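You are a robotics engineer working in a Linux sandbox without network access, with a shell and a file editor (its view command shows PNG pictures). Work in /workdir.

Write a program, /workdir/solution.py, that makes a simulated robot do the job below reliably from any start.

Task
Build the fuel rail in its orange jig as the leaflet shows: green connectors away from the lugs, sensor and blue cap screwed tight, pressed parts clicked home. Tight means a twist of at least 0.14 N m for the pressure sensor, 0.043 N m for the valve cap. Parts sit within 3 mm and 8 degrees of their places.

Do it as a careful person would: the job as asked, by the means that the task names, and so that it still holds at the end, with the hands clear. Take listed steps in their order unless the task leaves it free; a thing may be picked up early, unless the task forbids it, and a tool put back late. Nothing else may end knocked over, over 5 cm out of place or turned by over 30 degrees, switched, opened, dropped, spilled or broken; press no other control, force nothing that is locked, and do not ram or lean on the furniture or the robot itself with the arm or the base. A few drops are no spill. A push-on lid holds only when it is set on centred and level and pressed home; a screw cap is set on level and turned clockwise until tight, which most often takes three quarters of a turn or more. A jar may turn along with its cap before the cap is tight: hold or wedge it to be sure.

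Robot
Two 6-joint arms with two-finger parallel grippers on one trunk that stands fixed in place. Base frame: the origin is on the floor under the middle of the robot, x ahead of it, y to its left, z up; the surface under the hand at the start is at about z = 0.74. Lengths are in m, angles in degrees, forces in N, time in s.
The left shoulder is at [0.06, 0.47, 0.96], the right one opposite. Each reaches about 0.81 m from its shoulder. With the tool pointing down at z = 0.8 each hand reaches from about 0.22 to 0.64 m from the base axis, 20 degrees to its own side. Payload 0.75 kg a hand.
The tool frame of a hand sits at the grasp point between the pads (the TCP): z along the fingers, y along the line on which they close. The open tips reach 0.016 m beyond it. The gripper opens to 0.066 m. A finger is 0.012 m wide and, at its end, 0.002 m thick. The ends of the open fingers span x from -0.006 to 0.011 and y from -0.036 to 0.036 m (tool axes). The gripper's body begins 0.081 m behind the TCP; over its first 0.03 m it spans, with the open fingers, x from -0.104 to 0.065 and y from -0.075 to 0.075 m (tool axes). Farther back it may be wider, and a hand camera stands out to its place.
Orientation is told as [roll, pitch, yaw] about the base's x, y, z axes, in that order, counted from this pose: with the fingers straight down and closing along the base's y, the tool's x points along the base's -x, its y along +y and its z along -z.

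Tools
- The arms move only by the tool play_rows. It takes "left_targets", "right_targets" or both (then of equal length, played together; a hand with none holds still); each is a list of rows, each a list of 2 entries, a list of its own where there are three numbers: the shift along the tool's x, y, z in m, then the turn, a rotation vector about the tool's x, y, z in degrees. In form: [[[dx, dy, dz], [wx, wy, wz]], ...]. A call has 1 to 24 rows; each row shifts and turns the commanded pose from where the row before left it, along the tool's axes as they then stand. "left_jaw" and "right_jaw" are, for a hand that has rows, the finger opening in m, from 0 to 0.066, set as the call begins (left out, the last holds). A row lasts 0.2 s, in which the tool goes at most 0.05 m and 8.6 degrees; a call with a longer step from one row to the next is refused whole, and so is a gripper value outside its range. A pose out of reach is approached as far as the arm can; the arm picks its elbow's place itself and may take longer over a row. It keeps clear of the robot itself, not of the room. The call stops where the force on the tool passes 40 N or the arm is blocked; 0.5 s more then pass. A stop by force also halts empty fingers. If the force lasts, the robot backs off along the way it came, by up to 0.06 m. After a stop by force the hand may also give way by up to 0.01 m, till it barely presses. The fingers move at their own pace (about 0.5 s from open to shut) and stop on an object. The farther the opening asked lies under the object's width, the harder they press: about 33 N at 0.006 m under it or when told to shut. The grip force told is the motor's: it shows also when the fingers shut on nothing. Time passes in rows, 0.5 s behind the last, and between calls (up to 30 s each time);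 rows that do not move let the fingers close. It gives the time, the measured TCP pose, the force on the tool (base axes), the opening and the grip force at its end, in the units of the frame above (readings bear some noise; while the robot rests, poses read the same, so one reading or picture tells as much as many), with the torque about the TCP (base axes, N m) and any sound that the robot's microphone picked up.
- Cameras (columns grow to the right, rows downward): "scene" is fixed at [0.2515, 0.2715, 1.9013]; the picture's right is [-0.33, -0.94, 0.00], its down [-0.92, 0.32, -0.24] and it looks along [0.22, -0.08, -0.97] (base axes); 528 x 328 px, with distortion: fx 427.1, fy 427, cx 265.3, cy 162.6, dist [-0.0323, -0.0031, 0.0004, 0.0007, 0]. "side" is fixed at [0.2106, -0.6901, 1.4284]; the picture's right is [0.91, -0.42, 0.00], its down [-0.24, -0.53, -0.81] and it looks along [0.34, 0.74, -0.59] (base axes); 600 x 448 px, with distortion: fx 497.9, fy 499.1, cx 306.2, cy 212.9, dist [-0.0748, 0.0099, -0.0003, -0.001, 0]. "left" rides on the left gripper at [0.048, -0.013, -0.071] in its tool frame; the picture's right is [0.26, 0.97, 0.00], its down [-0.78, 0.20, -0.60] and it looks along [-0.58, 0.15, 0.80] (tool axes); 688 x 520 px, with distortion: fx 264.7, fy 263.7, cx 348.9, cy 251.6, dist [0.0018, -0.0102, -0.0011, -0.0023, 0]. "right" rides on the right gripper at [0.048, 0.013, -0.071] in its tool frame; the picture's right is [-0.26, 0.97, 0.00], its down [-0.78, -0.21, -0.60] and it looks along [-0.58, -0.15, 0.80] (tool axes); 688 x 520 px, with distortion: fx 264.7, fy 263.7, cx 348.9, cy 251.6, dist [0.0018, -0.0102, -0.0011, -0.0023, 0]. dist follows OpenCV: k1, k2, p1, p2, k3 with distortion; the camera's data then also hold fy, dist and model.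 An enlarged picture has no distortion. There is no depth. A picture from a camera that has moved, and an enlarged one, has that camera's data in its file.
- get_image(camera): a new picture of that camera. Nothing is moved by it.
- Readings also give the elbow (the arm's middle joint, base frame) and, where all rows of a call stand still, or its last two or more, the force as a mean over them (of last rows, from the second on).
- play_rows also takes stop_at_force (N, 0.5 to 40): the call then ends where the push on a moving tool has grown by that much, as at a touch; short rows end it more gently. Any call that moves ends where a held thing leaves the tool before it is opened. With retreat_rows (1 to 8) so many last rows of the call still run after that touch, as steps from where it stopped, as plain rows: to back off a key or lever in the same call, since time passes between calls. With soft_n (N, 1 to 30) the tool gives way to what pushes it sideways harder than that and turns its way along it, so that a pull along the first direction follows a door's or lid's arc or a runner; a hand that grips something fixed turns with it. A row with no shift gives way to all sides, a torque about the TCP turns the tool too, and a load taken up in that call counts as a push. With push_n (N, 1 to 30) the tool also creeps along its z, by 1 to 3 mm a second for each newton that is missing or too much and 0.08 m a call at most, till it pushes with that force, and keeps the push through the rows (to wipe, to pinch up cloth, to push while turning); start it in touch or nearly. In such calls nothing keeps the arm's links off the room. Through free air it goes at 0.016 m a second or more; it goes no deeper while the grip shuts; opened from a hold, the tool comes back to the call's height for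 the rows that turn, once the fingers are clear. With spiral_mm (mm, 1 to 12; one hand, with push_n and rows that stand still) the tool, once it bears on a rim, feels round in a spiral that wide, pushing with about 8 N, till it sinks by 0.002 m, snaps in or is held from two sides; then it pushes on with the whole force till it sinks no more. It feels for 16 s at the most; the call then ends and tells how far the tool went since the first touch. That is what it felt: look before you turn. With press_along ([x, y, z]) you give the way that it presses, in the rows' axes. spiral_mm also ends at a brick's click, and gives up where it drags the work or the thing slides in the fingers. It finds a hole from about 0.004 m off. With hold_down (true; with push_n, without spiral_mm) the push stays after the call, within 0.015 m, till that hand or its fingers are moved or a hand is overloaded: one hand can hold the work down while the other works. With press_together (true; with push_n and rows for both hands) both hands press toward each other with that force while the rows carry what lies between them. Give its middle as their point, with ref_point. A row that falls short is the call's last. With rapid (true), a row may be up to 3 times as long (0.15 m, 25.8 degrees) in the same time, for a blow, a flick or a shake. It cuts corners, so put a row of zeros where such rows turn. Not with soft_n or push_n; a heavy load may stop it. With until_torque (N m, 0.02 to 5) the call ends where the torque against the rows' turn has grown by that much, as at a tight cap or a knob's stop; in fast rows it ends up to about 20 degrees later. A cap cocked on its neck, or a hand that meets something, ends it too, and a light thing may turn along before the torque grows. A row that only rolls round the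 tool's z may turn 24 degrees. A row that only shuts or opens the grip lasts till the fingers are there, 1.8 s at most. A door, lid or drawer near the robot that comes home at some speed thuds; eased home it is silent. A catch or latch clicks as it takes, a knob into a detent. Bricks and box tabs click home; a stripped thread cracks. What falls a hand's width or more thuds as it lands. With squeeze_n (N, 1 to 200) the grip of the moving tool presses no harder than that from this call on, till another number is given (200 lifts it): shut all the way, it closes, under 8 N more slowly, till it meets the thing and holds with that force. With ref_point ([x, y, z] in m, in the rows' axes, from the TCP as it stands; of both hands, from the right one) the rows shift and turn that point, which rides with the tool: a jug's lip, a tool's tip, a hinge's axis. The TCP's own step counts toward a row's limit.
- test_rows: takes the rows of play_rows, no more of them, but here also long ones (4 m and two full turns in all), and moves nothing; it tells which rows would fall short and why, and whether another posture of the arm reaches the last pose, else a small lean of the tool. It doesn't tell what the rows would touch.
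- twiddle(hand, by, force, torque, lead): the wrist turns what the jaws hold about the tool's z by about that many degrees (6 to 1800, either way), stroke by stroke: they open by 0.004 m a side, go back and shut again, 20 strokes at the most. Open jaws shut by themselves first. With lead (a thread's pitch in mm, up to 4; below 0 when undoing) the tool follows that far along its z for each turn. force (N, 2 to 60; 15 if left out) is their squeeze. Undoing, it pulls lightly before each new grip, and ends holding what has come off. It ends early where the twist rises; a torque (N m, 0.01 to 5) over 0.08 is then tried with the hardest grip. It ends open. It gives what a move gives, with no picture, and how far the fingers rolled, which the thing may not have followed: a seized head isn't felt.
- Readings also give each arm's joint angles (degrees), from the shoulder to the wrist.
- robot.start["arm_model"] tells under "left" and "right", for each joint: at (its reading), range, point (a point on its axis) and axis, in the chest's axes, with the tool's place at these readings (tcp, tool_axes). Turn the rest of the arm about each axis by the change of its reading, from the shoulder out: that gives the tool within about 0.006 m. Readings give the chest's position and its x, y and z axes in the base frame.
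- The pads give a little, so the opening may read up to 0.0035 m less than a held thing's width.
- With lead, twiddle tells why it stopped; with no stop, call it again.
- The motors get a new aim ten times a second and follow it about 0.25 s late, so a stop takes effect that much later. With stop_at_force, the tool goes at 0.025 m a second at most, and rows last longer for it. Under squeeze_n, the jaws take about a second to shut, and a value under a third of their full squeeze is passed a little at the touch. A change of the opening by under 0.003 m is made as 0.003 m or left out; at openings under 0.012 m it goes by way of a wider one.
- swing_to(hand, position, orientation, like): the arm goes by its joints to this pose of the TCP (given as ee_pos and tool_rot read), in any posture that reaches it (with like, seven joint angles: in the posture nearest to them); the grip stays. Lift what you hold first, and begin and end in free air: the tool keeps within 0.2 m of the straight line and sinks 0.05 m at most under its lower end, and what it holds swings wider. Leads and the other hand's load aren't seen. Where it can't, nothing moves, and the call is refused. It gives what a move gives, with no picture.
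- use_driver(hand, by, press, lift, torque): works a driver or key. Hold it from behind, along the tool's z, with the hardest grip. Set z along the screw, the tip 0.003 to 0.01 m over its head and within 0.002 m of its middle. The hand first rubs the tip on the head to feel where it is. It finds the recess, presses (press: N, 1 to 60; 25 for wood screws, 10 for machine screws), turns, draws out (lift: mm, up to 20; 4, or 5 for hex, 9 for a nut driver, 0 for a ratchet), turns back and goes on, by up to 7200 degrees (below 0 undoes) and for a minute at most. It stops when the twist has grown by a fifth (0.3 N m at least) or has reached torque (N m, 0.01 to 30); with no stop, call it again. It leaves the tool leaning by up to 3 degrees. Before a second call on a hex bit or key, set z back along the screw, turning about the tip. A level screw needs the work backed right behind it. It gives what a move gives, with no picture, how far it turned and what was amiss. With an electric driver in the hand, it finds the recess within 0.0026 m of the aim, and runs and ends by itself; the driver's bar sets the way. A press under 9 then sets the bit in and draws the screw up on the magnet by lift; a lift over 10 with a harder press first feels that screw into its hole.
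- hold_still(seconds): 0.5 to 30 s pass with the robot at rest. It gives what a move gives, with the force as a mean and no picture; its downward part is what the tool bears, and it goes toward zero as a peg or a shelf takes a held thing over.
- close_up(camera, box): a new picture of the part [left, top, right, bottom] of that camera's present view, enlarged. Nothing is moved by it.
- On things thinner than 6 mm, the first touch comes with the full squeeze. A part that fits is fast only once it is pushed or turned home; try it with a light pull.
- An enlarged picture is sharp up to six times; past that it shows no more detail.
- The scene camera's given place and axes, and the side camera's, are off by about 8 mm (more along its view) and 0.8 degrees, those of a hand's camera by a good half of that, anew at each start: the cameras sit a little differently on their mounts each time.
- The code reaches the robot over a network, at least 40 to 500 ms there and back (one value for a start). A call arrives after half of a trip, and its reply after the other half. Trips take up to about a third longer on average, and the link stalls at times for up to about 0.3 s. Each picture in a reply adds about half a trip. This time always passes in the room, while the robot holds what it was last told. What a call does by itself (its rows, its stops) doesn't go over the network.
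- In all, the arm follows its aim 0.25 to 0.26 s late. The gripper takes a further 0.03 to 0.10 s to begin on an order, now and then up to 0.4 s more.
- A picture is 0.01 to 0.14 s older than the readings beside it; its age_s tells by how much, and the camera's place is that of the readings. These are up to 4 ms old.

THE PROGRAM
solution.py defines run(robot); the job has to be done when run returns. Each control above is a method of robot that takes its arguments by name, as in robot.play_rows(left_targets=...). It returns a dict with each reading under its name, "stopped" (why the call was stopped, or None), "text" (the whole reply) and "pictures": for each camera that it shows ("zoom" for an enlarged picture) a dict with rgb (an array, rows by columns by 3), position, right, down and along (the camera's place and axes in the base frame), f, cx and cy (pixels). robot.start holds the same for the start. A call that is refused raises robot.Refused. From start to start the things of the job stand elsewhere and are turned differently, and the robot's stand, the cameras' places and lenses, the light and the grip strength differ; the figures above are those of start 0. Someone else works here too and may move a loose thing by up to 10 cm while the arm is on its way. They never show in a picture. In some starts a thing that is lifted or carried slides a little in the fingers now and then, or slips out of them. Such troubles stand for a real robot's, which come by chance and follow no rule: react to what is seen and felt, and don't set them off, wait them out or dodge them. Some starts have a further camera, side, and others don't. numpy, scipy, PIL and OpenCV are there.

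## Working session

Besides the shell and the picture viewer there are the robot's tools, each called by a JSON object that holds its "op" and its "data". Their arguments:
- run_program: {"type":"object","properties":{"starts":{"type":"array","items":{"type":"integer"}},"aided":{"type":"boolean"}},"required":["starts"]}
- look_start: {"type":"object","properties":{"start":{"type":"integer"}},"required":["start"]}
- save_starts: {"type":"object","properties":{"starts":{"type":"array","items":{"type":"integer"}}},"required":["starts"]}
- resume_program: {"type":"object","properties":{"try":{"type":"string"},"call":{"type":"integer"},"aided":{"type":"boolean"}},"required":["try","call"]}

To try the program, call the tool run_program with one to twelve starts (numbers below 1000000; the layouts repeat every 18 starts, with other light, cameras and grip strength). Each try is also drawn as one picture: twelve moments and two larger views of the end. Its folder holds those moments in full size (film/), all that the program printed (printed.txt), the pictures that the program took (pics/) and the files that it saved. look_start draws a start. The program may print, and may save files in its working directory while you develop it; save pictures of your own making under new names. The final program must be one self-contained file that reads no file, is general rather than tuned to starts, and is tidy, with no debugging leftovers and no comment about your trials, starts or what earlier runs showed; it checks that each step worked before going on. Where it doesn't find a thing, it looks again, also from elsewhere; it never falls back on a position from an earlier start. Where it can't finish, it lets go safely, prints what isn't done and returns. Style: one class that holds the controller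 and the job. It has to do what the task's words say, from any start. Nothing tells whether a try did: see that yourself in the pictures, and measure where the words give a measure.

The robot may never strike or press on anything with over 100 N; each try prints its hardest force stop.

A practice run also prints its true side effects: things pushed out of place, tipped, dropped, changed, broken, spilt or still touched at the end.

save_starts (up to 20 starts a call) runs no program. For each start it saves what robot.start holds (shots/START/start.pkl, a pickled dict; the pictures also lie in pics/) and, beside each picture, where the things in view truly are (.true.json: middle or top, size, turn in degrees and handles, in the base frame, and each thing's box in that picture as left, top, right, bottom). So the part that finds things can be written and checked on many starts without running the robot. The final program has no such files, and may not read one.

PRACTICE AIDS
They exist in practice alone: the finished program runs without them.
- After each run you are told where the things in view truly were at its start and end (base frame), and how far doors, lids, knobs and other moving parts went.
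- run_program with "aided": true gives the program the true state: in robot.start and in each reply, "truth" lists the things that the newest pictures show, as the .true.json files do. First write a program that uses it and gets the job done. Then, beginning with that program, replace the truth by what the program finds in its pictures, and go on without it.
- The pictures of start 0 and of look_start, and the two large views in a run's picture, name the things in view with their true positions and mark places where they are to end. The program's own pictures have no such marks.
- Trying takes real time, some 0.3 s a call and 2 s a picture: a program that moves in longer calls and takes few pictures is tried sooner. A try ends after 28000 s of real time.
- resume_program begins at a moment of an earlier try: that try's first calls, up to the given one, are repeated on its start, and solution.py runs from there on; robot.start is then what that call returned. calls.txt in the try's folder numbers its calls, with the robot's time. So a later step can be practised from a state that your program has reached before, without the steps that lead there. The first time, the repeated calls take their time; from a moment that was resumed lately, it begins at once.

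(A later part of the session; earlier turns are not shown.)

```bash
cd /workdir && cat src/h_fit.py
```

```text
    # ------------------------------------------------------------ fitting

    @staticmethod
    def target(step):
        """The pose that the hand has to bring a step's part to."""
        return step.seat if step.cant is None else step.seat @ step.cant

    def seat_poses(self, arm, step):
        """The tool poses at which the held part is in its seat, and the effort of each."""
        part, grasps = arm.held, grasps_of(arm.held.kind)
        poses = self.target(step) @ (SPINS[:1] if part.kind in KEYED else SPINS) @ inverse(part.in_hand)
        lean = np.arctan2(-part.in_hand[0, 2], -part.in_hand[2, 2])
        drawback = grasps.drawbacks[part.grasp] + self.askew(part.kind, lean)
        costs = self.over_a_stroke(part.kind, self.delivery_effort(arm, poses))
        return poses, costs + (drawback if grasps.ends[part.grasp] == TOP else np.inf)

    @staticmethod
    def host_doubt(step):
        """How far the thing that takes a part may be from its drawn place."""
        shape, host = step.host
        to_middle = adjoint(shift(*-shape.middle) @ inverse(host) @ step.seat)
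        return to_middle @ scatter((0.8, 0.8, 0.3), 2.0 if shape is DRAWINGS['injector'] else 0.3) @ to_middle.T

    def around(self, step):
        """All that may hide some of a step's host."""
        return [(shape, pose) for shape, pose in self.fixed + self.blockers()
                if not (shape is step.host[0] and np.allclose(pose, step.host[1], atol=3))]

    def take_aim(self, arm, step):
        """Holds the part just over its seat and looks at both; gives the seat's pose as this arm has to reckon it."""
        part, (poses, costs) = arm.held, self.seat_poses(arm, step)
        seat = poses[np.argmin(costs + 0.1 * abs(self.joints(arm, poses)[0] - arm.q).max(1))] @ part.in_hand
        shape, host = step.host
        on_host, above = inverse(host) @ seat, shift(z=step.depth + 9)
        if not self.travel(arm, above @ seat @ inverse(part.in_hand)):
            return None
        for _ in range(3):
            before = part.in_hand
            view = self.picture(arm, np.vstack([self.framing(part, self.pose(arm) @ before, 8),
                                                self.framing(part, seat, 14)]), 1.0 if part.kind == 'rail' else 2.5)
            if self.slipped(arm):
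                break
            if not self.examine_held(arm, view):
                return self.set_down(arm)
            if apart(before, part.in_hand, 10, 10):
                return None
            pose = view.pose @ inverse(arm.camera) @ part.in_hand
            if part.kind != 'rail':
                fit = self.follow(view, shape, host, self.host_doubt(step), self.around(step) + [(part.drawing, pose)])
                seat = frame(seat[:3, :3], (fit.pose @ on_host)[:3, 3]) if fit.merit > LIKELY else seat
            miss = difference(above @ seat, pose)
            if np.linalg.norm(miss[:2]) < 3 and np.linalg.norm(miss[3:]) < 3 * DEG:
                break
            self.move(arm, above @ seat @ inverse(part.in_hand), 8)
        return seat

    def miss(self, arm, goal, point):
        """How far a point of the tool frame is from where it would be with the tool at the goal."""
        return carried(self.pose(arm), point) - carried(goal, point)

    def bear(self, arm, goal, point, force):
        """Pushes down at a point of the tool frame with about this force, along the line that leads to the goal."""
        q, lower = self.joints(arm, shift(z=self.miss(arm, goal, point)[2] - np.array([0, 3])) @ goal)[0]
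        way = np.sign(lower - arm.q) * (abs(lower - arm.q) > 0.05 * DEG)
        self.send(arm, [q - self.lag(arm, q, way) + self.yielding(arm, q, (0, 0, -force), point)] * 3)

    def hover(self, arm, goal, point, tolerance):
        """Comes down to a pose; as the joints' friction scatters the arm, this is repeated till a point is over its aim."""
        for attempt in range(8):
            self.drive(arm, self.straight(arm, shift(z=7) @ goal, goal, 2.4), True)
            miss = np.linalg.norm(self.miss(arm, goal, point) * (1, 1, 0.2))
            if miss < tolerance * (1 + attempt / 6) or self.slipped(arm):
                break
            self.move(arm, shift(z=7) @ goal)

    def push(self, arm, goal, point, depth, most):
        """Feeds down the last stretch to the goal with a rising force, till it clicks; gives the height that is left."""
        force, self.clicked = 3.0, False
        if self.miss(arm, goal, point)[2] > depth + 2:
            self.hover(arm, shift(z=depth + 2) @ goal, point, 1.1)
        height = self.miss(arm, goal, point)[2]
        while force <= (most if height < depth - RIM else min(most, 11)) and height > (-4 if most > 9 else -1.5):
            if self.clicked or self.slipped(arm):
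                break
            self.bear(arm, goal, point, force)
            before, height = height, self.miss(arm, goal, point)[2]
            force += 0 if before - height > 1 else 2 if force < 9 else 3
        self.anchor(arm)
        return height

    def spin_path(self, arm, pose, start, end):
        """The joint path that turns the held part, at this pose, about its axis from one angle to another."""
        angles = np.linspace(start, end, int(abs(end - start) / (7.6 * DEG)) + 2)[1:]
        return list(self.joints(arm, pose @ turn('z', angles) @ inverse(arm.held.in_hand))[0])

    def stroke(self, arm, pose, start, end, push=0.0):
        """Turns the hand clockwise about the part's axis; gives the torque, in N m, that the wrist reads at the end."""
        self.send(arm, self.aims(arm, self.spin_path(arm, pose, start, end), push)[0])
        return -arm.told[:3, 2] @ self.reading[arm.name + '_torque']

    def spin_range(self, arm, seat):
        """The angles between which the arm can turn the held part with ease, half a turn apart at most."""
        angles = np.arange(-12, 13) * 15 * DEG
        costs = self.delivery_effort(arm, seat @ turn('z', angles) @ inverse(arm.held.in_hand))
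        _, low, high = min((costs[i:j + 1].max() - 0.3 * (j - i) + 0.02 * i, i, j)
                           for i in range(13) for j in range(max(12, i + 3), i + 13))
        return angles[high], angles[low]

    def screw(self, arm, step, seat, height):
        """Screws the held part down stroke by stroke till the fingers slip on it; tells whether it is tight."""
        part, opening = arm.held, grasps_of(arm.held.kind).openings[arm.held.grasp]
        (high, low), pitch = self.spin_range(arm, seat), PITCHES[part.kind] / (2 * np.pi)
        pose, slips = shift(z=height) @ seat, 0
        self.stroke(arm, pose, 0, low, push=3)
        self.anchor(arm)
        self.grip(arm, opening)
        self.drive(arm, self.spin_path(arm, pose, low, low + 30 * DEG))
        idle = self.stroke(arm, pose, low + 30 * DEG, low)
        for _ in range(int((height / pitch + 3 * np.pi) / (high - low)) + 2):
            height = max(height - pitch * (high - low), 0.5)
            pose, arm.jaw = shift(z=height) @ seat, opening
            self.anchor(arm)
            self.drive(arm, [arm.q] * 3 + self.spin_path(arm, pose, low, high))
            self.grip(arm, 0.0)
            twist = self.stroke(arm, pose, high, low) - idle
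            slips = slips + 1 if twist > SLIP_TWIST and not self.slipped(arm) else 0
            if slips == 2:
                return part.kind == 'valve cap' or self.tighten(arm, seat, min(high, low + 90 * DEG), low, idle)
        return False

    def tighten(self, arm, seat, start, end, idle):
        """Takes the sensor by its hexagon and turns it in small steps till the twist is well over what is asked."""
        in_hand = arm.held.in_hand
        pose = shift(z=HEXAGON_HEIGHT - carried(inverse(in_hand), (PAD_X, 0, BITES[0][0]))[2]) @ seat
        self.anchor(arm)
        self.grip(arm, HEXAGON_OPENING)
        self.drive(arm, self.spin_path(arm, seat, end, start))
        self.move(arm, pose @ turn('z', start) @ inverse(in_hand), 4, True)
        self.grip(arm, 0.0)
        angles = np.arange(start, end, -4 * DEG)
        tight = any(self.stroke(arm, pose, a, b) - idle > SENSOR_TWIST for a, b in zip(angles, angles[1:]))
        self.grip(arm, HEXAGON_OPENING)
        return tight

    def inspect(self, arm, step):
        """Looks at the part that was left in a seat; gives its offset from the seat, measured against its host."""
        part, (shape, host) = step.part, step.host
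        view = self.picture(arm, self.framing(part, part.pose, 14), 1.5 if part.kind == 'rail' else 3)
        base = self.follow(view, shape, host, self.host_doubt(step), self.around(step))
        error = base.pose @ inverse(host) if base.merit > LIKELY else np.eye(4)
        lean, spin = 1.0 if step.cant is None else 8.0, 1.0 if part.kind in KEYED else 15.0
        to_middle = adjoint(shift(z=5 - part.drawing.middle[2]))
        doubt = to_middle @ scatter((0.6, 0.6, 1.5), (lean, lean, spin)) @ to_middle.T
        fit = self.follow(view, part.drawing, error @ part.pose, doubt, self.fixed + self.blockers(part))
        if fit.merit < LIKELY:
            return None
        part.pose = inverse(error) @ fit.pose
        offset = difference(step.seat, part.pose)
        return np.r_[offset[:3], slant(part.pose), offset[5] * (part.kind in KEYED)]

    def check(self, arm, step, home):
        """Decides from a look at it whether a step is done, or its part is to be pressed again, or has gone astray."""
        part, offset = step.part, self.inspect(arm, step)
        if offset is None and home:
            step.done = True
        elif offset is None:
            step.part = None
            self.look_for(part)
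        elif np.linalg.norm(offset[:3]) < 2.2 and abs(offset[3:]).max() < (1.5 if part.kind == 'rail' else 6) * DEG:
            step.done = home or part.kind in LAID
        elif part.kind == 'rail' or np.linalg.norm(offset[:2]) > 4 or offset[3] > 35 * DEG:
            step.part = None
        if step.done and part.kind in KEYED:
            part.pose = step.seat

    def fit(self, arm, step, seat):
        """Lays, presses or screws the held part into its seat, and checks it; one that won't go in is kept in hand."""
        part, depth = arm.held, step.depth - (self.target(step) - step.seat)[2, 3]
        most = PUSHES.get(part.kind, 30) if step.cant is None else 5
        height = self.push(arm, seat @ inverse(part.in_hand), part.in_hand[:3, 3], depth, most)
        home = self.clicked
        if self.slipped(arm):
            height = 0.0
        elif not home and height > depth - RIM:
            self.move(arm, shift(z=10) @ self.pose(arm), 5)
            return
        elif part.kind in PITCHES:
            home = self.screw(arm, step, seat, height)
            self.anchor(arm)
        spun = turn('z', np.arctan2(seat[1, 0], seat[0, 0]))
        step.part, part.pose = part, shift(z=0 if home else max(height, 0)) @ step.seat @ spun
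        self.let_go(arm, 50 if part.kind in ('rail', 'sensor') else 35)
        self.check(arm, step, home)

    def press(self, step):
        """Presses a part that stands loose in its seat home with the tip of one finger."""
        part, count = step.part, 1500
        top, astray = [carried(pose, (0, 0, part.drawing.corners[:, 2].max())) for pose in (step.seat, part.pose)]
        poses = hand_turns(self.rng, count, 35)
        points = np.c_[PAD_X + np.clip(-40 * poses[:, 2, 0], -4, 4), self.rng.choice((-1, 1), count) * (OPEN / 2 + 1),
                       np.full(count, TIP)]
        poses[:, :3, 3] = top - (poses[:, :3, :3] @ points[:, :, None])[:, :, 0]
        costs = np.array([self.effort(arm, poses, (OPEN, OPEN), part) + 8 * abs(poses[:, 2, 1]) +
                          0.3 * abs(self.joints(arm, poses)[0] - arm.q).max(1) for arm in self.arms])
        index, k = np.unravel_index(costs.argmin(), costs.shape)
        arm, touch = self.arms[index], shift(*astray - top) @ poses[k]
        arm.jaw = OPEN
        if costs.min() < np.inf and self.travel(arm, shift(z=15) @ touch):
            self.move(arm, shift(z=1) @ touch, 3, True)
            self.bear(arm, touch, points[k], 4)
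            self.push(arm, poses[k], points[k], step.depth + 10, 36)
            self.move(arm, self.pose(arm) @ shift(z=-35), 12)
            self.check(arm, step, self.clicked)

    # ------------------------------------------------------------ the job

    def loose(self, kind=None):
        return [part for part in self.parts if kind in (None, part.kind) and
                not any(step.part is part for step in self.steps)]

    def last_step(self, part):
        """The number of the last step that may need this part."""
        return max(k for k, step in enumerate(self.steps) if step.kind == part.kind)

    def room_at(self, part, offset=(0, 0, 0)):
        """The least effort of gripping a part where it lies, or beside that place."""
        grasps = grasps_of(part.kind)
        poses = shift(*offset) @ part.pose @ inverse(grasps.poses)
        return min((self.effort(arm, poses, grasps.spans, part) + grasps.drawbacks).min() for arm in self.arms)

    def set_down(self, arm):
        """Empties a hand onto the table."""
        for _ in range(3):
            if self.still_holds(arm):
                self.put_down(arm, self.fitting_efforts(arm.held, self.steps[self.last_step(arm.held)].seat))

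    def set_aside(self, part):
        """Moves a part to a free place on the table."""
        for _ in range(3):
            arm = self.pick(part, self.fitting_efforts(part, self.steps[self.last_step(part)].seat))
            if arm:
                return self.set_down(arm)

    def make_way(self):
        """Moves the parts that lie in the way of the work, or that would be hard to get at by the time they're needed."""
        for part in self.loose():
            if part.pose is None or part.kind == 'rail' or (abs(part.pose[:2, 3]) > (330, 170)).any():
                continue
            points = carried(part.pose, part.drawing.skin)
            cover, effort = self.heights(points, 5, part), self.room_at(part)
            with self.as_built([step for step in self.steps[:self.last_step(part)] if not step.done]):
                hindered = (self.heights(points, 5, part) > cover).any() or self.room_at(part) > effort + SETTING
            if hindered:
                self.set_aside(part)

    def plan_shove(self, part, way):
        """The effort, the arm and the first pose of a stroke of the shut fingers that moves a part this way."""
        points, count = carried(part.pose, part.drawing.skin), 40000
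        sunk = [(self.heights(points + gone * way, 0, part) > points[:, 2] + 1).mean() for gone in (0, 8, 20)]
        starts, options = hand_turns(self.rng, count, 52), [(np.inf, None, None)]
        starts[:, :3, 3] = self.rng.choice(points, count) - self.rng.uniform(4, 14, (count, 1)) * way - \
            starts[:, :3, :3] @ (PAD_X, 0, TIP)
        hulls, tips = [carried(part.pose, hull) for hull in part.drawing.hulls], fingers(0)[fingers(0)[:, 2] > -8]
        for arm in self.arms if max(sunk) < sunk[0] + 0.04 else ():
            poses = starts[self.joints(arm, starts)[1] & (starts[:, 2, 3] > 0)][:1500]
            costs = np.max([self.effort(arm, shift(*gone * way) @ poses, (0, 0), part) for gone in (0, 15, 30)], axis=0)
            rows = np.argsort(costs)[:500]
            spots = tips @ np.swapaxes(poses[rows, :3, :3], 1, 2) + poses[rows, None, :3, 3]
            gaps, bites = [distance_from(hulls, spots + gone * way).min(1) for gone in (0, 12)]
            costs = costs[rows] + np.maximum(bites + 4, 0) - 3 * way @ unit(self.shoulder(arm) - points.mean(0))
            options += [(cost, arm, pose) for cost, pose, fit in zip(costs, poses[rows], (gaps > 1.5) & (bites < -2)) if fit]
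        return min(options, key=lambda option: option[0])

    def shove(self, part):
        """Pushes a part that no hand can grip a little way along the table."""
        options = []
        for way in SPINS[::2, :3, 0]:
            cost, arm, start = self.plan_shove(part, way)
            if cost < np.inf:
                options.append((cost + min(self.room_at(part, 20 * way), 15) + self.rng.uniform(0, 1.5), way, arm, start))
        if options:
            _, way, arm, start = min(options, key=lambda option: option[0])
            arm.jaw = 0.0
            if self.travel(arm, shift(z=30) @ start) and self.move(arm, start, 6, True):
                self.move(arm, shift(*30 * way) @ start, 3)
                self.move(arm, shift(z=40) @ self.pose(arm), 12)
                part.pose = shift(*22 * way) @ part.pose
            self.grip(arm, OPEN)
            self.look_for(part)

    def free(self, part):
        """Makes room for the fingers at a part: its nearest neighbour is moved away, or else the part itself."""
        points = carried(part.pose, part.drawing.skin)
        gaps = [(distance_from([carried(other.pose, hull) for hull in other.drawing.hulls], points).min(), other)
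                for other in self.loose() if other is not part and other.pose is not None and other.kind != 'rail']
        for gap, other in sorted(gaps, key=lambda pair: pair[0]):
            if gap < 30 and self.room_at(other) < 8:
                return self.set_aside(other)
        return self.shove(part)

    def fetch(self, step):
        """Gets a part for a step into a hand that can fit it; gives that arm."""
        searches = meetings = 0
        for _ in range(14):
            arm = next((arm for arm in self.arms if self.still_holds(arm)), None)
            known = [part for part in self.loose(step.kind) if part.pose is not None]
            fitting = self.fitting_efforts(self.loose(step.kind)[0], self.target(step))
            if arm:
                own = self.seat_poses(arm, step)[1].min()
                if own < fitting.min() + SETTING + 1:
                    return arm
                meetings += 1
                by_foot = grasps_of(step.kind).ends[arm.held.grasp] == FOOT
                meeting = self.plan_meeting(arm, fitting) if by_foot and meetings % 4 else None
                if meeting and meeting.cost < np.inf and meeting.fitting < fitting.min() + SETTING + 2:
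                    self.hand_over(arm, meeting)
                elif not self.put_down(arm, fitting) and own < np.inf:
                    return arm
            elif known:
                efforts = [self.picking_efforts(part, part.pose, fitting).min() for part in known]
                self.pick(known[np.argmin(np.minimum(efforts, self.rng.uniform(40, 50, len(known))))], fitting)
            elif searches < 3:
                searches += 1
                self.survey()
        return None

    def plan_cant(self, step):
        """Where no hand can bring a bush in upright, it is stood aslant in the mouth of its hole; gives that slant."""
        part = self.loose(step.kind)[0]
        best, least = None, self.fitting_efforts(part, step.seat).min()
        for tilt, heading in product((8, 14, 20, 26) if step.kind == 'bush' else (), range(0, 181, 15)):
            cant, drawback = shift(z=7.8) @ turn('z', heading * DEG) @ turn('y', tilt * DEG) @ shift(z=-4), 4 + tilt / 5
            if least > drawback:
                cost = drawback + self.fitting_efforts(part, step.seat @ cant).min()
                best, least = (cant, cost) if cost < least else (best, least)
        return best

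    def refit(self, step):
        """Grips a part again that stands in its seat but isn't home, and fits it from there."""
        part, seat = step.part, step.part.pose.copy()
        arm = self.take(part, self.fitting_efforts(part, step.seat))
        step.part = part if part.pose is not None and np.allclose(part.pose[:2, 3], seat[:2, 3], atol=3) else None
        if arm:
            seat = self.pose(arm) @ part.in_hand
            self.fit(arm, step, shift(*seat[:2, 3], step.seat[2, 3]) @ turn('z', np.arctan2(seat[1, 0], seat[0, 0])))

    def perform(self, step):
        """Carries out one step, in several attempts if need be; tells whether it is done."""
        self.make_way()
        step.cant = self.plan_cant(step)
        for _ in range(9):
            if step.part and step.kind in (*PITCHES, 'ring'):
                self.refit(step)
            elif step.part:
                self.press(step)
            else:
                arm = self.fetch(step)
                if arm is None:
                    break
                seat = self.take_aim(arm, step)
                if seat is not None:
                    self.fit(arm, step, seat)
            if step.done:
                break
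        return step.done

    def run(self):
        try:
            if self.get_ready():
                for _ in range(2):
                    if any(part.pose is None for part in self.parts):
                        self.survey()
                all(self.perform(step) for step in self.steps)
        except self.robot.Refused as refusal:
            print('The robot refused a move:', refusal)
        with suppress(self.robot.Refused):
            for arm in self.arms:
                self.set_down(arm)
            for arm in self.arms:
                self.park(arm)
        missing = [step.kind for step in self.steps if not step.done]
        print('Not done: ' + ', '.join(missing) + '.' if missing else 'The fuel rail is built.')


def run(robot):
    FuelRailJob(robot).run()
```

```bash
cd /workdir && cat src/f_find.py && cat src/c_vision.py
```

```text
    # ------------------------------------------------------------ finding the parts

    def ground(self, point):
        """The height of what a loose part at this point rests on: the table or the plate of the jig."""
        return 8.0 if abs(point[0]) < 215 and abs(point[1] - 9) < 49 else 0.3

    def map_clutter(self, views):
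        """Bars the back of the bench where no view shows it bare; the leaflet there leans away from its foot."""
        cell, size = 4.0, (215, 400)
        to_base, corner = inverse(self.base @ shift(z=TABLE_HEIGHT)), np.array([140.0, -800.0])
        bare = np.zeros(size[::-1], bool)
        for view in views:
            light, a, b = np.moveaxis(view.tones, -1, 0)
            odd = ((light > 0.25) | (np.hypot(a, b) > 0.25)) & (silhouette(view, self.fixed) == 0)
            seen_from = Record(**{**vars(view), 'pose': to_base @ view.pose})
            odd, shown = plan_view(seen_from, np.float32(odd), 0.0, corner, size, cell)
            odd = cv2.morphologyEx(np.uint8(shown & (odd > 0.5)), cv2.MORPH_CLOSE, square(5)) | ~shown
            bare |= shown & (cv2.morphologyEx(odd, cv2.MORPH_OPEN, square(9)) == 0)
        x = corner[0] + cell * np.arange(size[0])
        barred = np.maximum.accumulate((~bare & (x > to_base[0, 3] + 170)) | (x > 810), axis=1)
        heights = np.uint8(np.minimum(barred * (15 + 2 * cell * np.cumsum(barred, axis=1)), 255))
        heights[:, 0] = 200
        to_map = shift(*-MAP_CORNER) @ inverse(to_base) @ shift(*corner) @ np.diag([cell, cell, 1, 1])
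        self.barred = cv2.warpAffine(heights, to_map[:2, [0, 1, 3]], MAP_SIZE[::-1], flags=cv2.INTER_NEAREST,
                                     borderMode=cv2.BORDER_REPLICATE)
        self.maps = {}

    def in_the_open(self, point):
        column, row = (point[:2] - MAP_CORNER).astype(int)
        return bool(self.on_bench(point)) and self.barred[row, column] == 0

    def guesses(self, kind, view, pixel):
        """The least misfit, and the likeliest poses, of a resting part whose mark is at this pixel."""
        shape, mark = DRAWINGS[kind], MARKS[kind][1]
        slid = []
        for pose in resting_turns(kind):
            lowest, anchor = carried(pose, shape.corners)[:, 2].min(), carried(pose, mark)
            spot = on_level(view, pixel, anchor[2] - lowest)
            spot = on_level(view, pixel, anchor[2] - lowest + self.ground(spot))
            slid.append(slide(view, shape, shift(*(spot - anchor)) @ pose, 15 if kind == 'damper' else 7))
        misfits, poses = zip(*sorted(slid, key=lambda guess: guess[0]))
        standing = [pose for pose in poses[4:] if abs(pose[2, 2]) > 0.99 and kind != 'rail']
        return misfits[0] + 0.4 * (1 - showing(view, shape, poses[0])), list(poses[:4]) + standing

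    def recognise(self, kind, view, guesses, views):
        """The best fit, in all the views, that grows from guesses made in one of them."""
        shape, best, blockers = DRAWINGS[kind], Record(merit=0.0), self.fixed + self.blockers()
        for guess in guesses:
            doubt = self.rest_doubt(guess, 3)
            pose = refine([view], shape, guess, doubt, (3, 2, 1.5), self.fixed).pose
            others = [other for other in views if showing(other, shape, pose) > 0.2]
            fit = refine(others, shape, pose, doubt, (4, 3, 2, 1.5, 1, 1), self.fixed, guess)
            share, count = agreement(others, shape, fit.pose, blockers)
            fit.merit = share * min(1, 0.55 + 0.3 * count) - 0.01 * fit.stray
            best = max(best, fit, key=lambda option: option.merit)
        return best

    @staticmethod
    def rest_doubt(pose, height):
        """How far a resting part may be from a guess: one that stands is level, one that lies may lean."""
        standing = abs(pose[2, 2]) > 0.99
        doubt = scatter((3, 3, 0.3), (0.3, 0.3, 5)) if standing else scatter((3, 3, height), 7)
        to_part = adjoint(frame(pose[:3, :3].T, 0))
        return to_part @ doubt @ to_part.T

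    def candidates(self, kind, views):
        """The patches in the views that may be a part of this kind, the best first."""
        paint, _, least, _ = MARKS[kind]
        found, screened = [], []
        for view in views:
            found += [Record(view=view, pixel=pixel, spot=on_level(view, pixel, 12.0), size=min(area / least, 3))
                      for pixel, area in patches(view, paint, self.blockers()) if least < area < 14 * least]
        for patch in sorted(found, key=lambda option: -option.size * self.rng.uniform(1, 1.1)):
            near = [other.misfit for other in screened if np.linalg.norm(other.spot - patch.spot) < 15]
            if len(near) < 3 and min(near, default=1) > 0.3 and len(screened) < 100 and self.in_the_open(patch.spot):
                patch.misfit, patch.guesses = self.guesses(kind, patch.view, patch.pixel)
                screened.append(patch)
        return sorted([patch for patch in screened if patch.misfit < 0.8], key=lambda option: option.misfit)

    def find_parts(self, views):
        """Gives the parts whose places aren't known the best fits in these views."""
        def take(fit, least):
            if lost and fit.merit > least:
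                middle = carried(fit.pose, DRAWINGS[kind].middle)
                if all(np.linalg.norm(carried(pose, shape.middle) - middle) > 8 for shape, pose in self.blockers()):
                    lost.pop().pose = fit.pose

        for view in views:
            view.distances = edge_distances(view.tones)
        for kind in MARKS:
            lost, fits = [part for part in self.parts if part.kind == kind and part.pose is None], []
            for patch in self.candidates(kind, views) if lost else []:
                column, row = np.int32(patch.pixel)
                if lost and len(fits) < 16 and not silhouette(patch.view, self.blockers())[row, column]:
                    fits.append(self.recognise(kind, patch.view, patch.guesses, views))
                    take(fits[-1], SURE)
            for doubtful in sorted(fits, key=lambda option: -option.merit):
                take(doubtful, LIKELY)

    def scan(self, around=None, reach=2000.0):
        """Views that show the bench, or the part of it round a point, twice over."""
        grid = np.meshgrid(np.arange(240, 790, 20), np.arange(-670, 680, 20), TABLE_HEIGHT)
        cells = carried(self.base, np.stack(grid, -1).reshape(-1, 3))
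        wanted = 2.0 * (np.linalg.norm(cells - (0 if around is None else around), axis=1) < reach)
        nearest = np.argmin([np.linalg.norm(cells - self.shoulder(arm), axis=1) for arm in self.arms], axis=0)
        views = []
        for k, arm in enumerate(self.arms):
            for _ in range(8):
                own = np.flatnonzero((nearest == k) & (wanted > 0))
                if (wanted[own] ** 2).sum() < min(60, reach / 5) or arm.held:
                    break
                poses = self.facing(arm, cells[self.rng.choice(own, 500)], 340, hand_turns(self.rng, 500, 35), -0.25)
                q, usable = self.joints(arm, poses)
                usable &= (self.headroom(poses, self.riders(arm), 30) > 30) & (abs(q[:, 3]) < 90 * DEG)
                cameras = poses[usable] @ arm.camera
                sight = cells - cameras[:, None, :3, 3]
                pixels = project(self.lenses[arm.name], sight @ cameras[:, :3, :3])
                shown = (abs(pixels - (344, 128)) < (325, 112)).all(-1) & (unit(sight)[..., 2] < -0.72)
                gains = shown @ (wanted ** 2 * np.where(nearest == k, 1, 0.5)) / (4 + abs(q[usable] - arm.q).max(1))
                self.travel(arm, poses[usable][gains.argmax()])
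                wanted = np.maximum(wanted - shown[gains.argmax()], 0)
                views += [self.picture(arm, zoom=1.8, middle=(x, 0)) for x in (0, PICTURE[0])]
        return views

    def survey(self, around=None, reach=2000.0):
        views = self.scan(around, reach)
        for view in views:
            self.sight_jig(view)
        if not self.blockers() and around is None:
            self.map_clutter(views)
        self.find_parts(views)

    def look_for(self, part):
        """Searches the bench round the place where a part has gone missing."""
        spot, part.pose = carried(part.pose, part.drawing.middle) * (1, 1, 0), None
        for reach in (60 + part.drawing.radius, 160 + part.drawing.radius):
            if part.pose is None:
                self.survey(spot, reach)

    def follow(self, view, shape, pose, doubt, blockers):
        """The fit of a drawing that is expected near a pose; it is searched for more widely if it isn't there."""
        view.distances = edge_distances(view.tones)
        best, scale = Record(merit=-1.0), view.focal / np.linalg.norm(carried(pose, shape.middle) - view.pose[:3, 3])
        for spread in (0, 2, 12):
            start = search(view, shape, pose, doubt * spread, self.rng, blockers) if spread else pose
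            fit = refine([view], shape, start, doubt * max(spread / 2, 1), (0.8 * scale, 0.5 * scale, 3, 2, 1.5, 1.5),
                         blockers, pose)
            fit.merit = agreement([view], shape, fit.pose, blockers)[0] - 0.003 * spread
            best = max(best, fit, key=lambda option: option.merit)
            if best.merit > 0.62:
                break
        return best

    def framing(self, part, pose, margin):
        """Points that frame a part, or the middle of a long one, with a margin."""
        corners = part.drawing.corners
        low, high = np.maximum(corners.min(0), -80) - margin, np.minimum(corners.max(0), 80) + margin
        return carried(pose, block(*np.c_[low, high].ravel()))

    def examine(self, arm, part):
        """Mends a resting part's pose from a close view; tells whether it was there."""
        view = self.picture(arm, self.framing(part, part.pose, 8), 3)
        fit = self.follow(view, part.drawing, part.pose, self.rest_doubt(part.pose, 0.8),
                          self.fixed + self.blockers(part))
        if fit.merit > LIKELY:
            part.pose = fit.pose
        return fit.merit > LIKELY

    def follow_held(self, view, part, tool, adrift, blockers):
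        """The fit of a held part, in a hand whose place is this uncertain; it may have swung round between the pads."""
        pads, best = shift(PAD_X, 0, BITES[0][0]), Record(merit=-1.0)
        for swing in (0, 28, -28, 56, -56):
            in_hand = pads @ turn('y', swing * DEG) @ inverse(pads) @ part.in_hand
            to_middle = adjoint(shift(*-part.drawing.middle) @ inverse(in_hand) @ pads)
            doubt = to_middle @ (scatter((0.6, 0.3, 1.0), (1.5, 4.0, 2.0)) + scatter(adrift, 0)) @ to_middle.T
            fit = self.follow(view, part.drawing, tool @ in_hand, doubt, blockers)
            fit.merit -= 0.04 * (swing != 0)
            best = max(best, fit, key=lambda option: option.merit)
            if best.merit > SURE:
                break
        return best

    def examine_held(self, arm, view):
        """Mends the pose of the part in the hand; tells whether it was seen."""
        part, tool = arm.held, view.pose @ inverse(arm.camera)
        fit = self.follow_held(view, part, tool, 0.0, [])
        if fit.merit > LIKELY:
            part.in_hand = inverse(tool) @ fit.pose
        return fit.merit > LIKELY


# ---------------------------------------------------------------- seeing

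PAINT_HUES = np.array([0, 0, 0, 40, 29, 60, 83, 75, 174, 238]) * DEG
PAINT_DEPTHS = np.array([1, 1, 1, 0.98, 1.25, 1.16, 1.3, 0.78, 0.75, 0.76])


def project(view, points):
    """Pixels of points that are given in the camera's frame."""
    return points[..., :2] / np.maximum(points[..., 2:], 2.0) * view.focal + view.centre


def rays(view, pixels):
    """The directions in the world that these pixels look along."""
    flat = (np.asarray(pixels) - view.centre) / view.focal
    return np.concatenate([flat, np.ones_like(flat[..., :1])], -1) @ view.pose[:3, :3].T


def on_level(view, pixels, height):
    """Where these pixels' rays meet a level."""
    way, eye = rays(view, pixels), view.pose[:3, 3]
    return eye + way * ((height - eye[2]) / np.minimum(way[..., 2:], -1e-3))


def fill(image, pixels, value):
    corners = cv2.convexHull(np.clip(pixels * 8, -1e6, 1e6).round().astype(np.int32))
    cv2.fillConvexPoly(image, corners, value, shift=3)


def in_sight(view, points):
    """The pixels of points given in the camera's frame, and whether these are in the picture and past the fingers."""
    pixels = project(view, points)
    whole = np.clip(pixels.round(), 0, np.array(view.masked.shape[::-1]) - 1).astype(int)
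    return pixels, (points[..., 2] > 20) & (view.masked[whole[..., 1], whole[..., 0]] == 0)


def tones_of(rgb, grey):
    """Log brightness and two log colour ratios, all zero for the table's grey."""
    logs = cv2.log(cv2.GaussianBlur(rgb.astype(np.float32), (0, 0), 0.8) * np.float32(128 / grey) + 8)
    mix = np.float32([[1 / 3, 1 / 3, 1 / 3, -np.log(136)], [1, -1, 0, 0], [0.5, 0.5, -1, 0]])
    return cv2.transform(logs, mix)


def likeness(tones, paint, width=12 * DEG):
    """How well tones agree with a paint, from 0 to 1."""
    light, a, b = np.moveaxis(tones, -1, 0)
    depth = np.hypot(a, b) + 1e-6
    agreement = (a * np.cos(PAINT_HUES[paint]) + b * np.sin(PAINT_HUES[paint])) / depth
    coloured = np.exp((agreement - 1) / width ** 2) * np.clip(depth / PAINT_DEPTHS[paint] / 0.3 - 1, 0, 1)
    plain = np.clip((0.5 - depth) / 0.2, 0, 1)
    return np.where(paint > BLACK, coloured, np.where(paint == BLACK, plain * np.clip(-light / 0.3 - 0.7, 0, 1), plain))


def edges(view, shape, pose, blockers=()):
    """The edges of a drawing that the picture can show, where the (drawing, pose) blockers let it."""
    to_camera = inverse(view.pose) @ pose
    eye = inverse(to_camera)[:3, 3]
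    rows = outline(shape, eye)
    rows = rows[in_sight(view, carried(to_camera, rows[:, :3]))[1]]
    rows = rows[~hidden(shape, rows[:, :3] + 0.25 * rows[:, 9:12], eye)]
    for other, other_pose in blockers:
        to_other = inverse(other_pose) @ pose
        points, other_eye = carried(to_other, rows[:, :3] + 0.8 * unit(eye - rows[:, :3])), carried(to_other, eye)
        near = np.linalg.norm(np.cross(other.middle - other_eye, unit(points - other_eye)), axis=1) < other.radius
        if near.any():
            near[near] = hidden(other, points[near], other_eye)
            rows = rows[~near]
    return rows


def trace(view, rows, pose):
    """Pixels of edge rows, the way across each, and how fast it moves that way with the drawing's pose."""
    to_camera = inverse(view.pose) @ pose
    rotation, points = to_camera[:3, :3], carried(to_camera, rows[:, :3])
    pixels = project(view, points)
    along = unit(project(view, points + 0.05 * rows[:, 3:6] @ rotation.T) - pixels)
    across = along[:, ::-1] * [1, -1]
    way = ((project(view, points + 0.05 * rows[:, 6:9] @ rotation.T) - pixels) * across).sum(1)
    across *= np.where(way < 0, -1, 1)[:, None]
    pull = np.c_[across, -(across * points[:, :2]).sum(1) / points[:, 2]] * (view.focal / points[:, 2:]) @ rotation
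    return pixels, across, np.c_[pull, np.cross(rows[:, :3], pull)]


def misses(view, rows, pixels, across, width):
    """How far the picture's edge lies from each drawn one, and how sure it is that there is one."""
    steps = np.arange(-int(3 * width) - 5, int(3 * width) + 6)
    profile = 0
    for aside in (-2, 0, 2):
        at = pixels[:, None] + across[:, None] * steps[:, None] + aside * across[:, None, ::-1] * [1, -1]
        profile = profile + cv2.remap(view.tones, at.astype(np.float32), None, cv2.INTER_LINEAR,
                                      borderMode=cv2.BORDER_REPLICATE) / 3
    tints = np.exp(profile[..., :1] * 0.5) * profile * [0, 0.7, 0.7] + np.exp(profile[..., :1] * 0.5) * [2, 0, 0]
    slope = np.linalg.norm(tints[:, 2:] - tints[:, :-2], axis=2)[:, 1:-1] / 2
    before, here, after = slope[:, :-2], slope[:, 1:-1], slope[:, 2:]
    peak = (here >= before) & (here > after)
    offsets = steps[3:-3] + np.where(peak, 0.5 * (before - after) / np.minimum(before - 2 * here + after, -1e-9), 0)
    inner, outer = rows[:, 12:13].astype(int), rows[:, 13:14].astype(int)
    beyond = np.where(outer == BACKDROP, 1 - 0.8 * (inner > BLACK) * likeness(profile[:, 6:], inner),
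                      0.1 + 0.9 * likeness(profile[:, 6:], outer))
    darker = np.where((inner == BLACK) & (outer == BACKDROP) & (profile[:, :-6, 0] > profile[:, 6:, 0]), 0.3, 1)
    strength = peak * here ** 2 / (here ** 2 + 0.018 ** 2) * (0.1 + 0.9 * likeness(profile[:, :-6], inner))
    weights = strength * beyond * darker * np.exp(-0.5 * (offsets / width) ** 2)
    total = weights.sum(1)
    return (weights * offsets).sum(1) / (total + 1e-9), total / (total + 0.15)


def refine(views, shape, pose, doubt, widths=(3, 2, 1.5, 1, 1), blockers=(), expected=None):
    """Moves a drawing onto its edges in the views; `doubt` is the covariance of the expected pose at its middle."""
    expected = pose if expected is None else expected
    to_middle = adjoint(shift(*-shape.middle))
    belief = to_middle.T @ np.linalg.inv(doubt) @ to_middle
    seen, evidence, support = [], np.zeros((6, 6)), [np.zeros(1)]
    for k, width in enumerate(widths):
        if k % 3 == 0:
            seen = [(view, edges(view, shape, pose, blockers)) for view in views]
            seen = [(view, rows) for view, rows in seen if len(rows) > 5]
        evidence, pull, support = np.zeros((6, 6)), belief @ difference(pose, expected), [np.zeros(1)]
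        for view, rows in seen:
            pixels, across, slopes = trace(view, rows, pose)
            offsets, sure = misses(view, rows, pixels, across, width)
            weighted = slopes.T * sure / (2 * width) ** 2
            evidence += weighted @ slopes
            pull += weighted @ offsets
            support.append(sure[rows[:, 12] != rows[:, 13]])
        pose = pose @ nudge(np.linalg.solve(evidence + belief, pull))
    support, stray = np.concatenate(support), difference(pose, expected)
    return Record(pose=pose, score=support.mean(), count=len(support), evidence=evidence,
                  stray=np.sqrt(stray @ belief @ stray))


def edge_distances(tones):
    """For eight directions, each pixel's distance to the nearest edge that is crossed in that direction."""
    gx, gy = cv2.Sobel(tones, -1, 1, 0), cv2.Sobel(tones, -1, 0, 1)
    best = ((gx * gx + gy * gy) * np.float32([1, 0.4, 0.4])).argmax(2)[..., None]
    gx, gy = np.take_along_axis(gx, best, 2)[..., 0], np.take_along_axis(gy, best, 2)[..., 0]
    lines = cv2.Canny((gx * 1000).astype(np.int16), (gy * 1000).astype(np.int16), 110, 180, L2gradient=True) > 0
    direction = np.arctan2(gy, gx) * 8 / np.pi
    return np.float16([np.minimum(cv2.distanceTransform(np.uint8(~(lines & (abs((direction - k + 4) % 8 - 4) < 0.9))),
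                                                        cv2.DIST_L2, 3), 99) for k in range(8)])


def direction_bins(across):
    return np.round(np.arctan2(across[:, 1], across[:, 0]) * 8 / np.pi).astype(int) % 8


def search(view, shape, pose, doubt, rng, blockers=()):
    """Finds a drawing that may lie many pixels off, by breeding the poses whose outline comes nearest to edges."""
    rows = edges(view, shape, pose, blockers)
    rows = rows[rows[:, 12] != rows[:, 13]]
    rows = rows[::max(1, len(rows) // 150)]
    if len(rows) < 20:
        return pose
    if not hasattr(view, 'distances'):
        view.distances = edge_distances(view.tones)
    pixels, across, _ = trace(view, rows, pose)
    root = adjoint(shift(*shape.middle)) @ np.linalg.cholesky(doubt)
    slopes = np.stack([project(view, carried(inverse(view.pose) @ pose @ nudge(1e-3 * step), rows[:, :3])) - pixels
                       for step in root.T]) * 1e3
    reach = max(np.sqrt((slopes ** 2).sum((0, 2)).mean()), 4.0)
    bins, last = direction_bins(across), np.array(view.masked.shape[::-1]) - 1
    trials = rng.normal(size=(2000, 6))
    for cap in np.geomspace(min(reach, 25), 3, 3 + int(2 * np.log2(reach / 3))):
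        at = np.clip(pixels + np.tensordot(trials, slopes, 1) + 0.5, 0, last).astype(int)
        cost = np.minimum(view.distances[bins, at[..., 1], at[..., 0]], cap).mean(1) / cap
        best = trials[np.argsort(cost + 0.002 * (trials ** 2).sum(1))[:40]]
        trials = np.vstack([best, best[rng.integers(0, 20, 500)] +
                            0.6 * rng.multivariate_normal(np.zeros(6), np.cov(best.T), 500)])
    return pose @ nudge(root @ trials[0])


def plan_view(view, image, height, corner, size, cell):
    """A picture redrawn from above as if all of it lay at one height, and which cells it shows."""
    x, y = np.meshgrid(corner[0] + cell * np.arange(size[0]), corner[1] + cell * np.arange(size[1]))
    points = carried(inverse(view.pose), np.stack([x, y, np.full(x.shape, height)], -1))
    pixels, shown = in_sight(view, points)
    return cv2.remap(image, pixels.astype(np.float32), None, cv2.INTER_LINEAR), shown


def jig_guess(view):
    """The level pose at which the jig's blocks best cover what is orange in the picture, and how well."""
    cell, half = 4.0, 56
    corner = view.pose[:2, 3] - 640
    orange = np.float32(likeness(view.tones, ORANGE, 9 * DEG))
    orange, shown = plan_view(view, orange, 22.0, corner, (320, 320), cell)
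    orange = cv2.GaussianBlur(np.float32(orange * shown), (0, 0), 1.5)
    best = Record(score=0.0, pose=None)
    for yaw in np.arange(0, 360, 4) * DEG:
        pattern = np.zeros((2 * half + 1, 2 * half + 1), np.float32)
        for box in ORANGE_BLOCKS + [(190, 200, -14, 14), (-200, -190, -14, 14)]:
            fill(pattern, carried(turn('z', yaw), block(*box, 0, 1))[:, :2] / cell + half, 1.0)
        _, score, _, at = cv2.minMaxLoc(cv2.matchTemplate(orange, pattern / pattern.sum(), cv2.TM_CCORR))
        if score > best.score:
            best = Record(score=score, pose=shift(*(corner + (np.array(at) + half) * cell)) @ turn('z', yaw))
    return best


def silhouette(view, things, lowest=-np.inf):
    """The pixels that (drawing, pose) things cover, leaving out their pieces below some height."""
    covered = np.zeros(view.masked.shape, np.uint8)
    for shape, pose in things:
        to_camera = inverse(view.pose) @ pose
        for hull in shape.hulls:
            corners = carried(to_camera, hull)
            if hull[:, 2].max() > lowest and corners[:, 2].min() > 5:
                fill(covered, project(view, corners), 1)
    return covered


def square(size):
    return np.ones((size, size), np.uint8)


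def disc(radius):
    return cv2.getStructuringElement(cv2.MORPH_ELLIPSE, (2 * radius + 1,) * 2)


def pixel_sizes(view, pixels):
    """How wide these pixels are where they show the table."""
    sight = carried(inverse(view.pose), on_level(view, pixels, 10.0))
    return np.minimum(sight[..., 2] / view.focal * np.sqrt(unit(sight)[..., 2]), 2.0)


def patches(view, paint, things):
    """Middles and areas of the patches of a paint that known things don't explain; bare metal shows by its edges."""
    known = silhouette(view, things) | silhouette(view, [(FIXTURE, np.eye(4))], 12) | view.masked
    size = np.median(pixel_sizes(view, np.argwhere(np.ones((9, 9))) * PICTURE / 8))
    if paint == METAL:
        known = cv2.dilate(known, square(9))
        for pixel in trace(view, edges(view, FIXTURE, np.eye(4)), np.eye(4))[0]:
            cv2.circle(known, pixel.round().astype(int), int(6 / size), 1, -1)
        lines, doubled = np.float32((view.distances == 0) & (known == 0)), np.arange(8) * np.pi / 4
        weights = np.float32([np.ones(8), np.cos(doubled), np.sin(doubled)])
        total, cos, sin = [cv2.GaussianBlur(layer, (0, 0), 11 / size) for layer in np.tensordot(weights, lines, 1)]
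        rounded = (total - np.hypot(cos, sin)) / size
        peaks = (rounded == cv2.dilate(rounded, square(int(30 / size)))) & (rounded > 0.03)
        return [(at[::-1], 2000 * rounded[tuple(at)]) for at in np.argwhere(peaks)]
    marked = np.uint8((likeness(view.tones, paint, 9 * DEG) > 0.5) & (cv2.dilate(known, square(3)) == 0))
    marked = cv2.morphologyEx(marked, cv2.MORPH_CLOSE, square(3))
    marked = cv2.morphologyEx(marked, cv2.MORPH_OPEN, disc(int(4.5 / size) if paint == BLACK else 1))
    _, _, stats, middles = cv2.connectedComponentsWithStats(marked)
    return list(zip(middles[1:], stats[1:, cv2.CC_STAT_AREA] * pixel_sizes(view, middles[1:]) ** 2))


def resting_turns(kind):
    """The turns in which a part of this kind may be found."""
    step = min(30.0, 500 / DRAWINGS[kind].radius)
    return [turn('z', yaw * DEG) @ turn('y', tilt * DEG) @ turn('z', spin * DEG) for tilt, spin in MARKS[kind][3]
            for yaw in (np.arange(0, 360, step) if tilt % 180 or kind == 'rail' else [0])]


def slide(view, shape, pose, reach):
    """Shifts a drawing across the picture to where its outline is nearest to edges; gives the misfit too."""
    depth = carried(inverse(view.pose) @ pose, shape.middle)[2]
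    rows = edges(view, shape, pose)
    rows = rows[rows[:, 12] != rows[:, 13]]
    rows = rows[::max(1, len(rows) // 100)]
    if len(rows) < 15:
        return 1.0, pose
    pixels, across, _ = trace(view, rows, pose)
    scale, steps = view.focal / depth, np.arange(-reach, reach + 0.1, 1.0)
    offsets = np.stack(np.meshgrid(steps, steps), -1).reshape(-1, 2)
    at = np.clip(pixels + scale * offsets[:, None] + 0.5, 0, np.array(view.masked.shape[::-1]) - 1).astype(int)
    misfit = np.minimum(view.distances[direction_bins(across), at[..., 1], at[..., 0]] / (2.5 * scale), 1).mean(1)
    middle = carried(pose, shape.middle)
    moved = on_level(view, project(view, carried(inverse(view.pose), middle)) + scale * offsets[misfit.argmin()],
                     middle[2])
    return misfit.min(), shift(*(moved - middle)) @ pose


def agreement(views, shape, pose, blockers):
    """The share of a drawing's outline that the views bear out, and how many whole views of it they amount to."""
    shares, weights = [0.0], [1e-6]
    for view in views:
        rows = edges(view, shape, pose, blockers)
        rows = rows[rows[:, 12] != rows[:, 13]]
        if len(rows) > 10:
            pixels, across, _ = trace(view, rows, pose)
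            column, row = pixels.round().astype(int).T
            near = np.clip(2.5 - view.distances[direction_bins(across), row, column], 0, 1)
            shares.append((misses(view, rows, pixels, across, 1.0)[1] * (0.3 + 0.7 * near)).mean())
            weights.append(showing(view, shape, pose))
    return np.average(shares, weights=weights), sum(weights)


def showing(view, shape, pose):
    """How much of a drawing is in a view."""
    return in_sight(view, carried(inverse(view.pose) @ pose, shape.corners))[1].mean()
```

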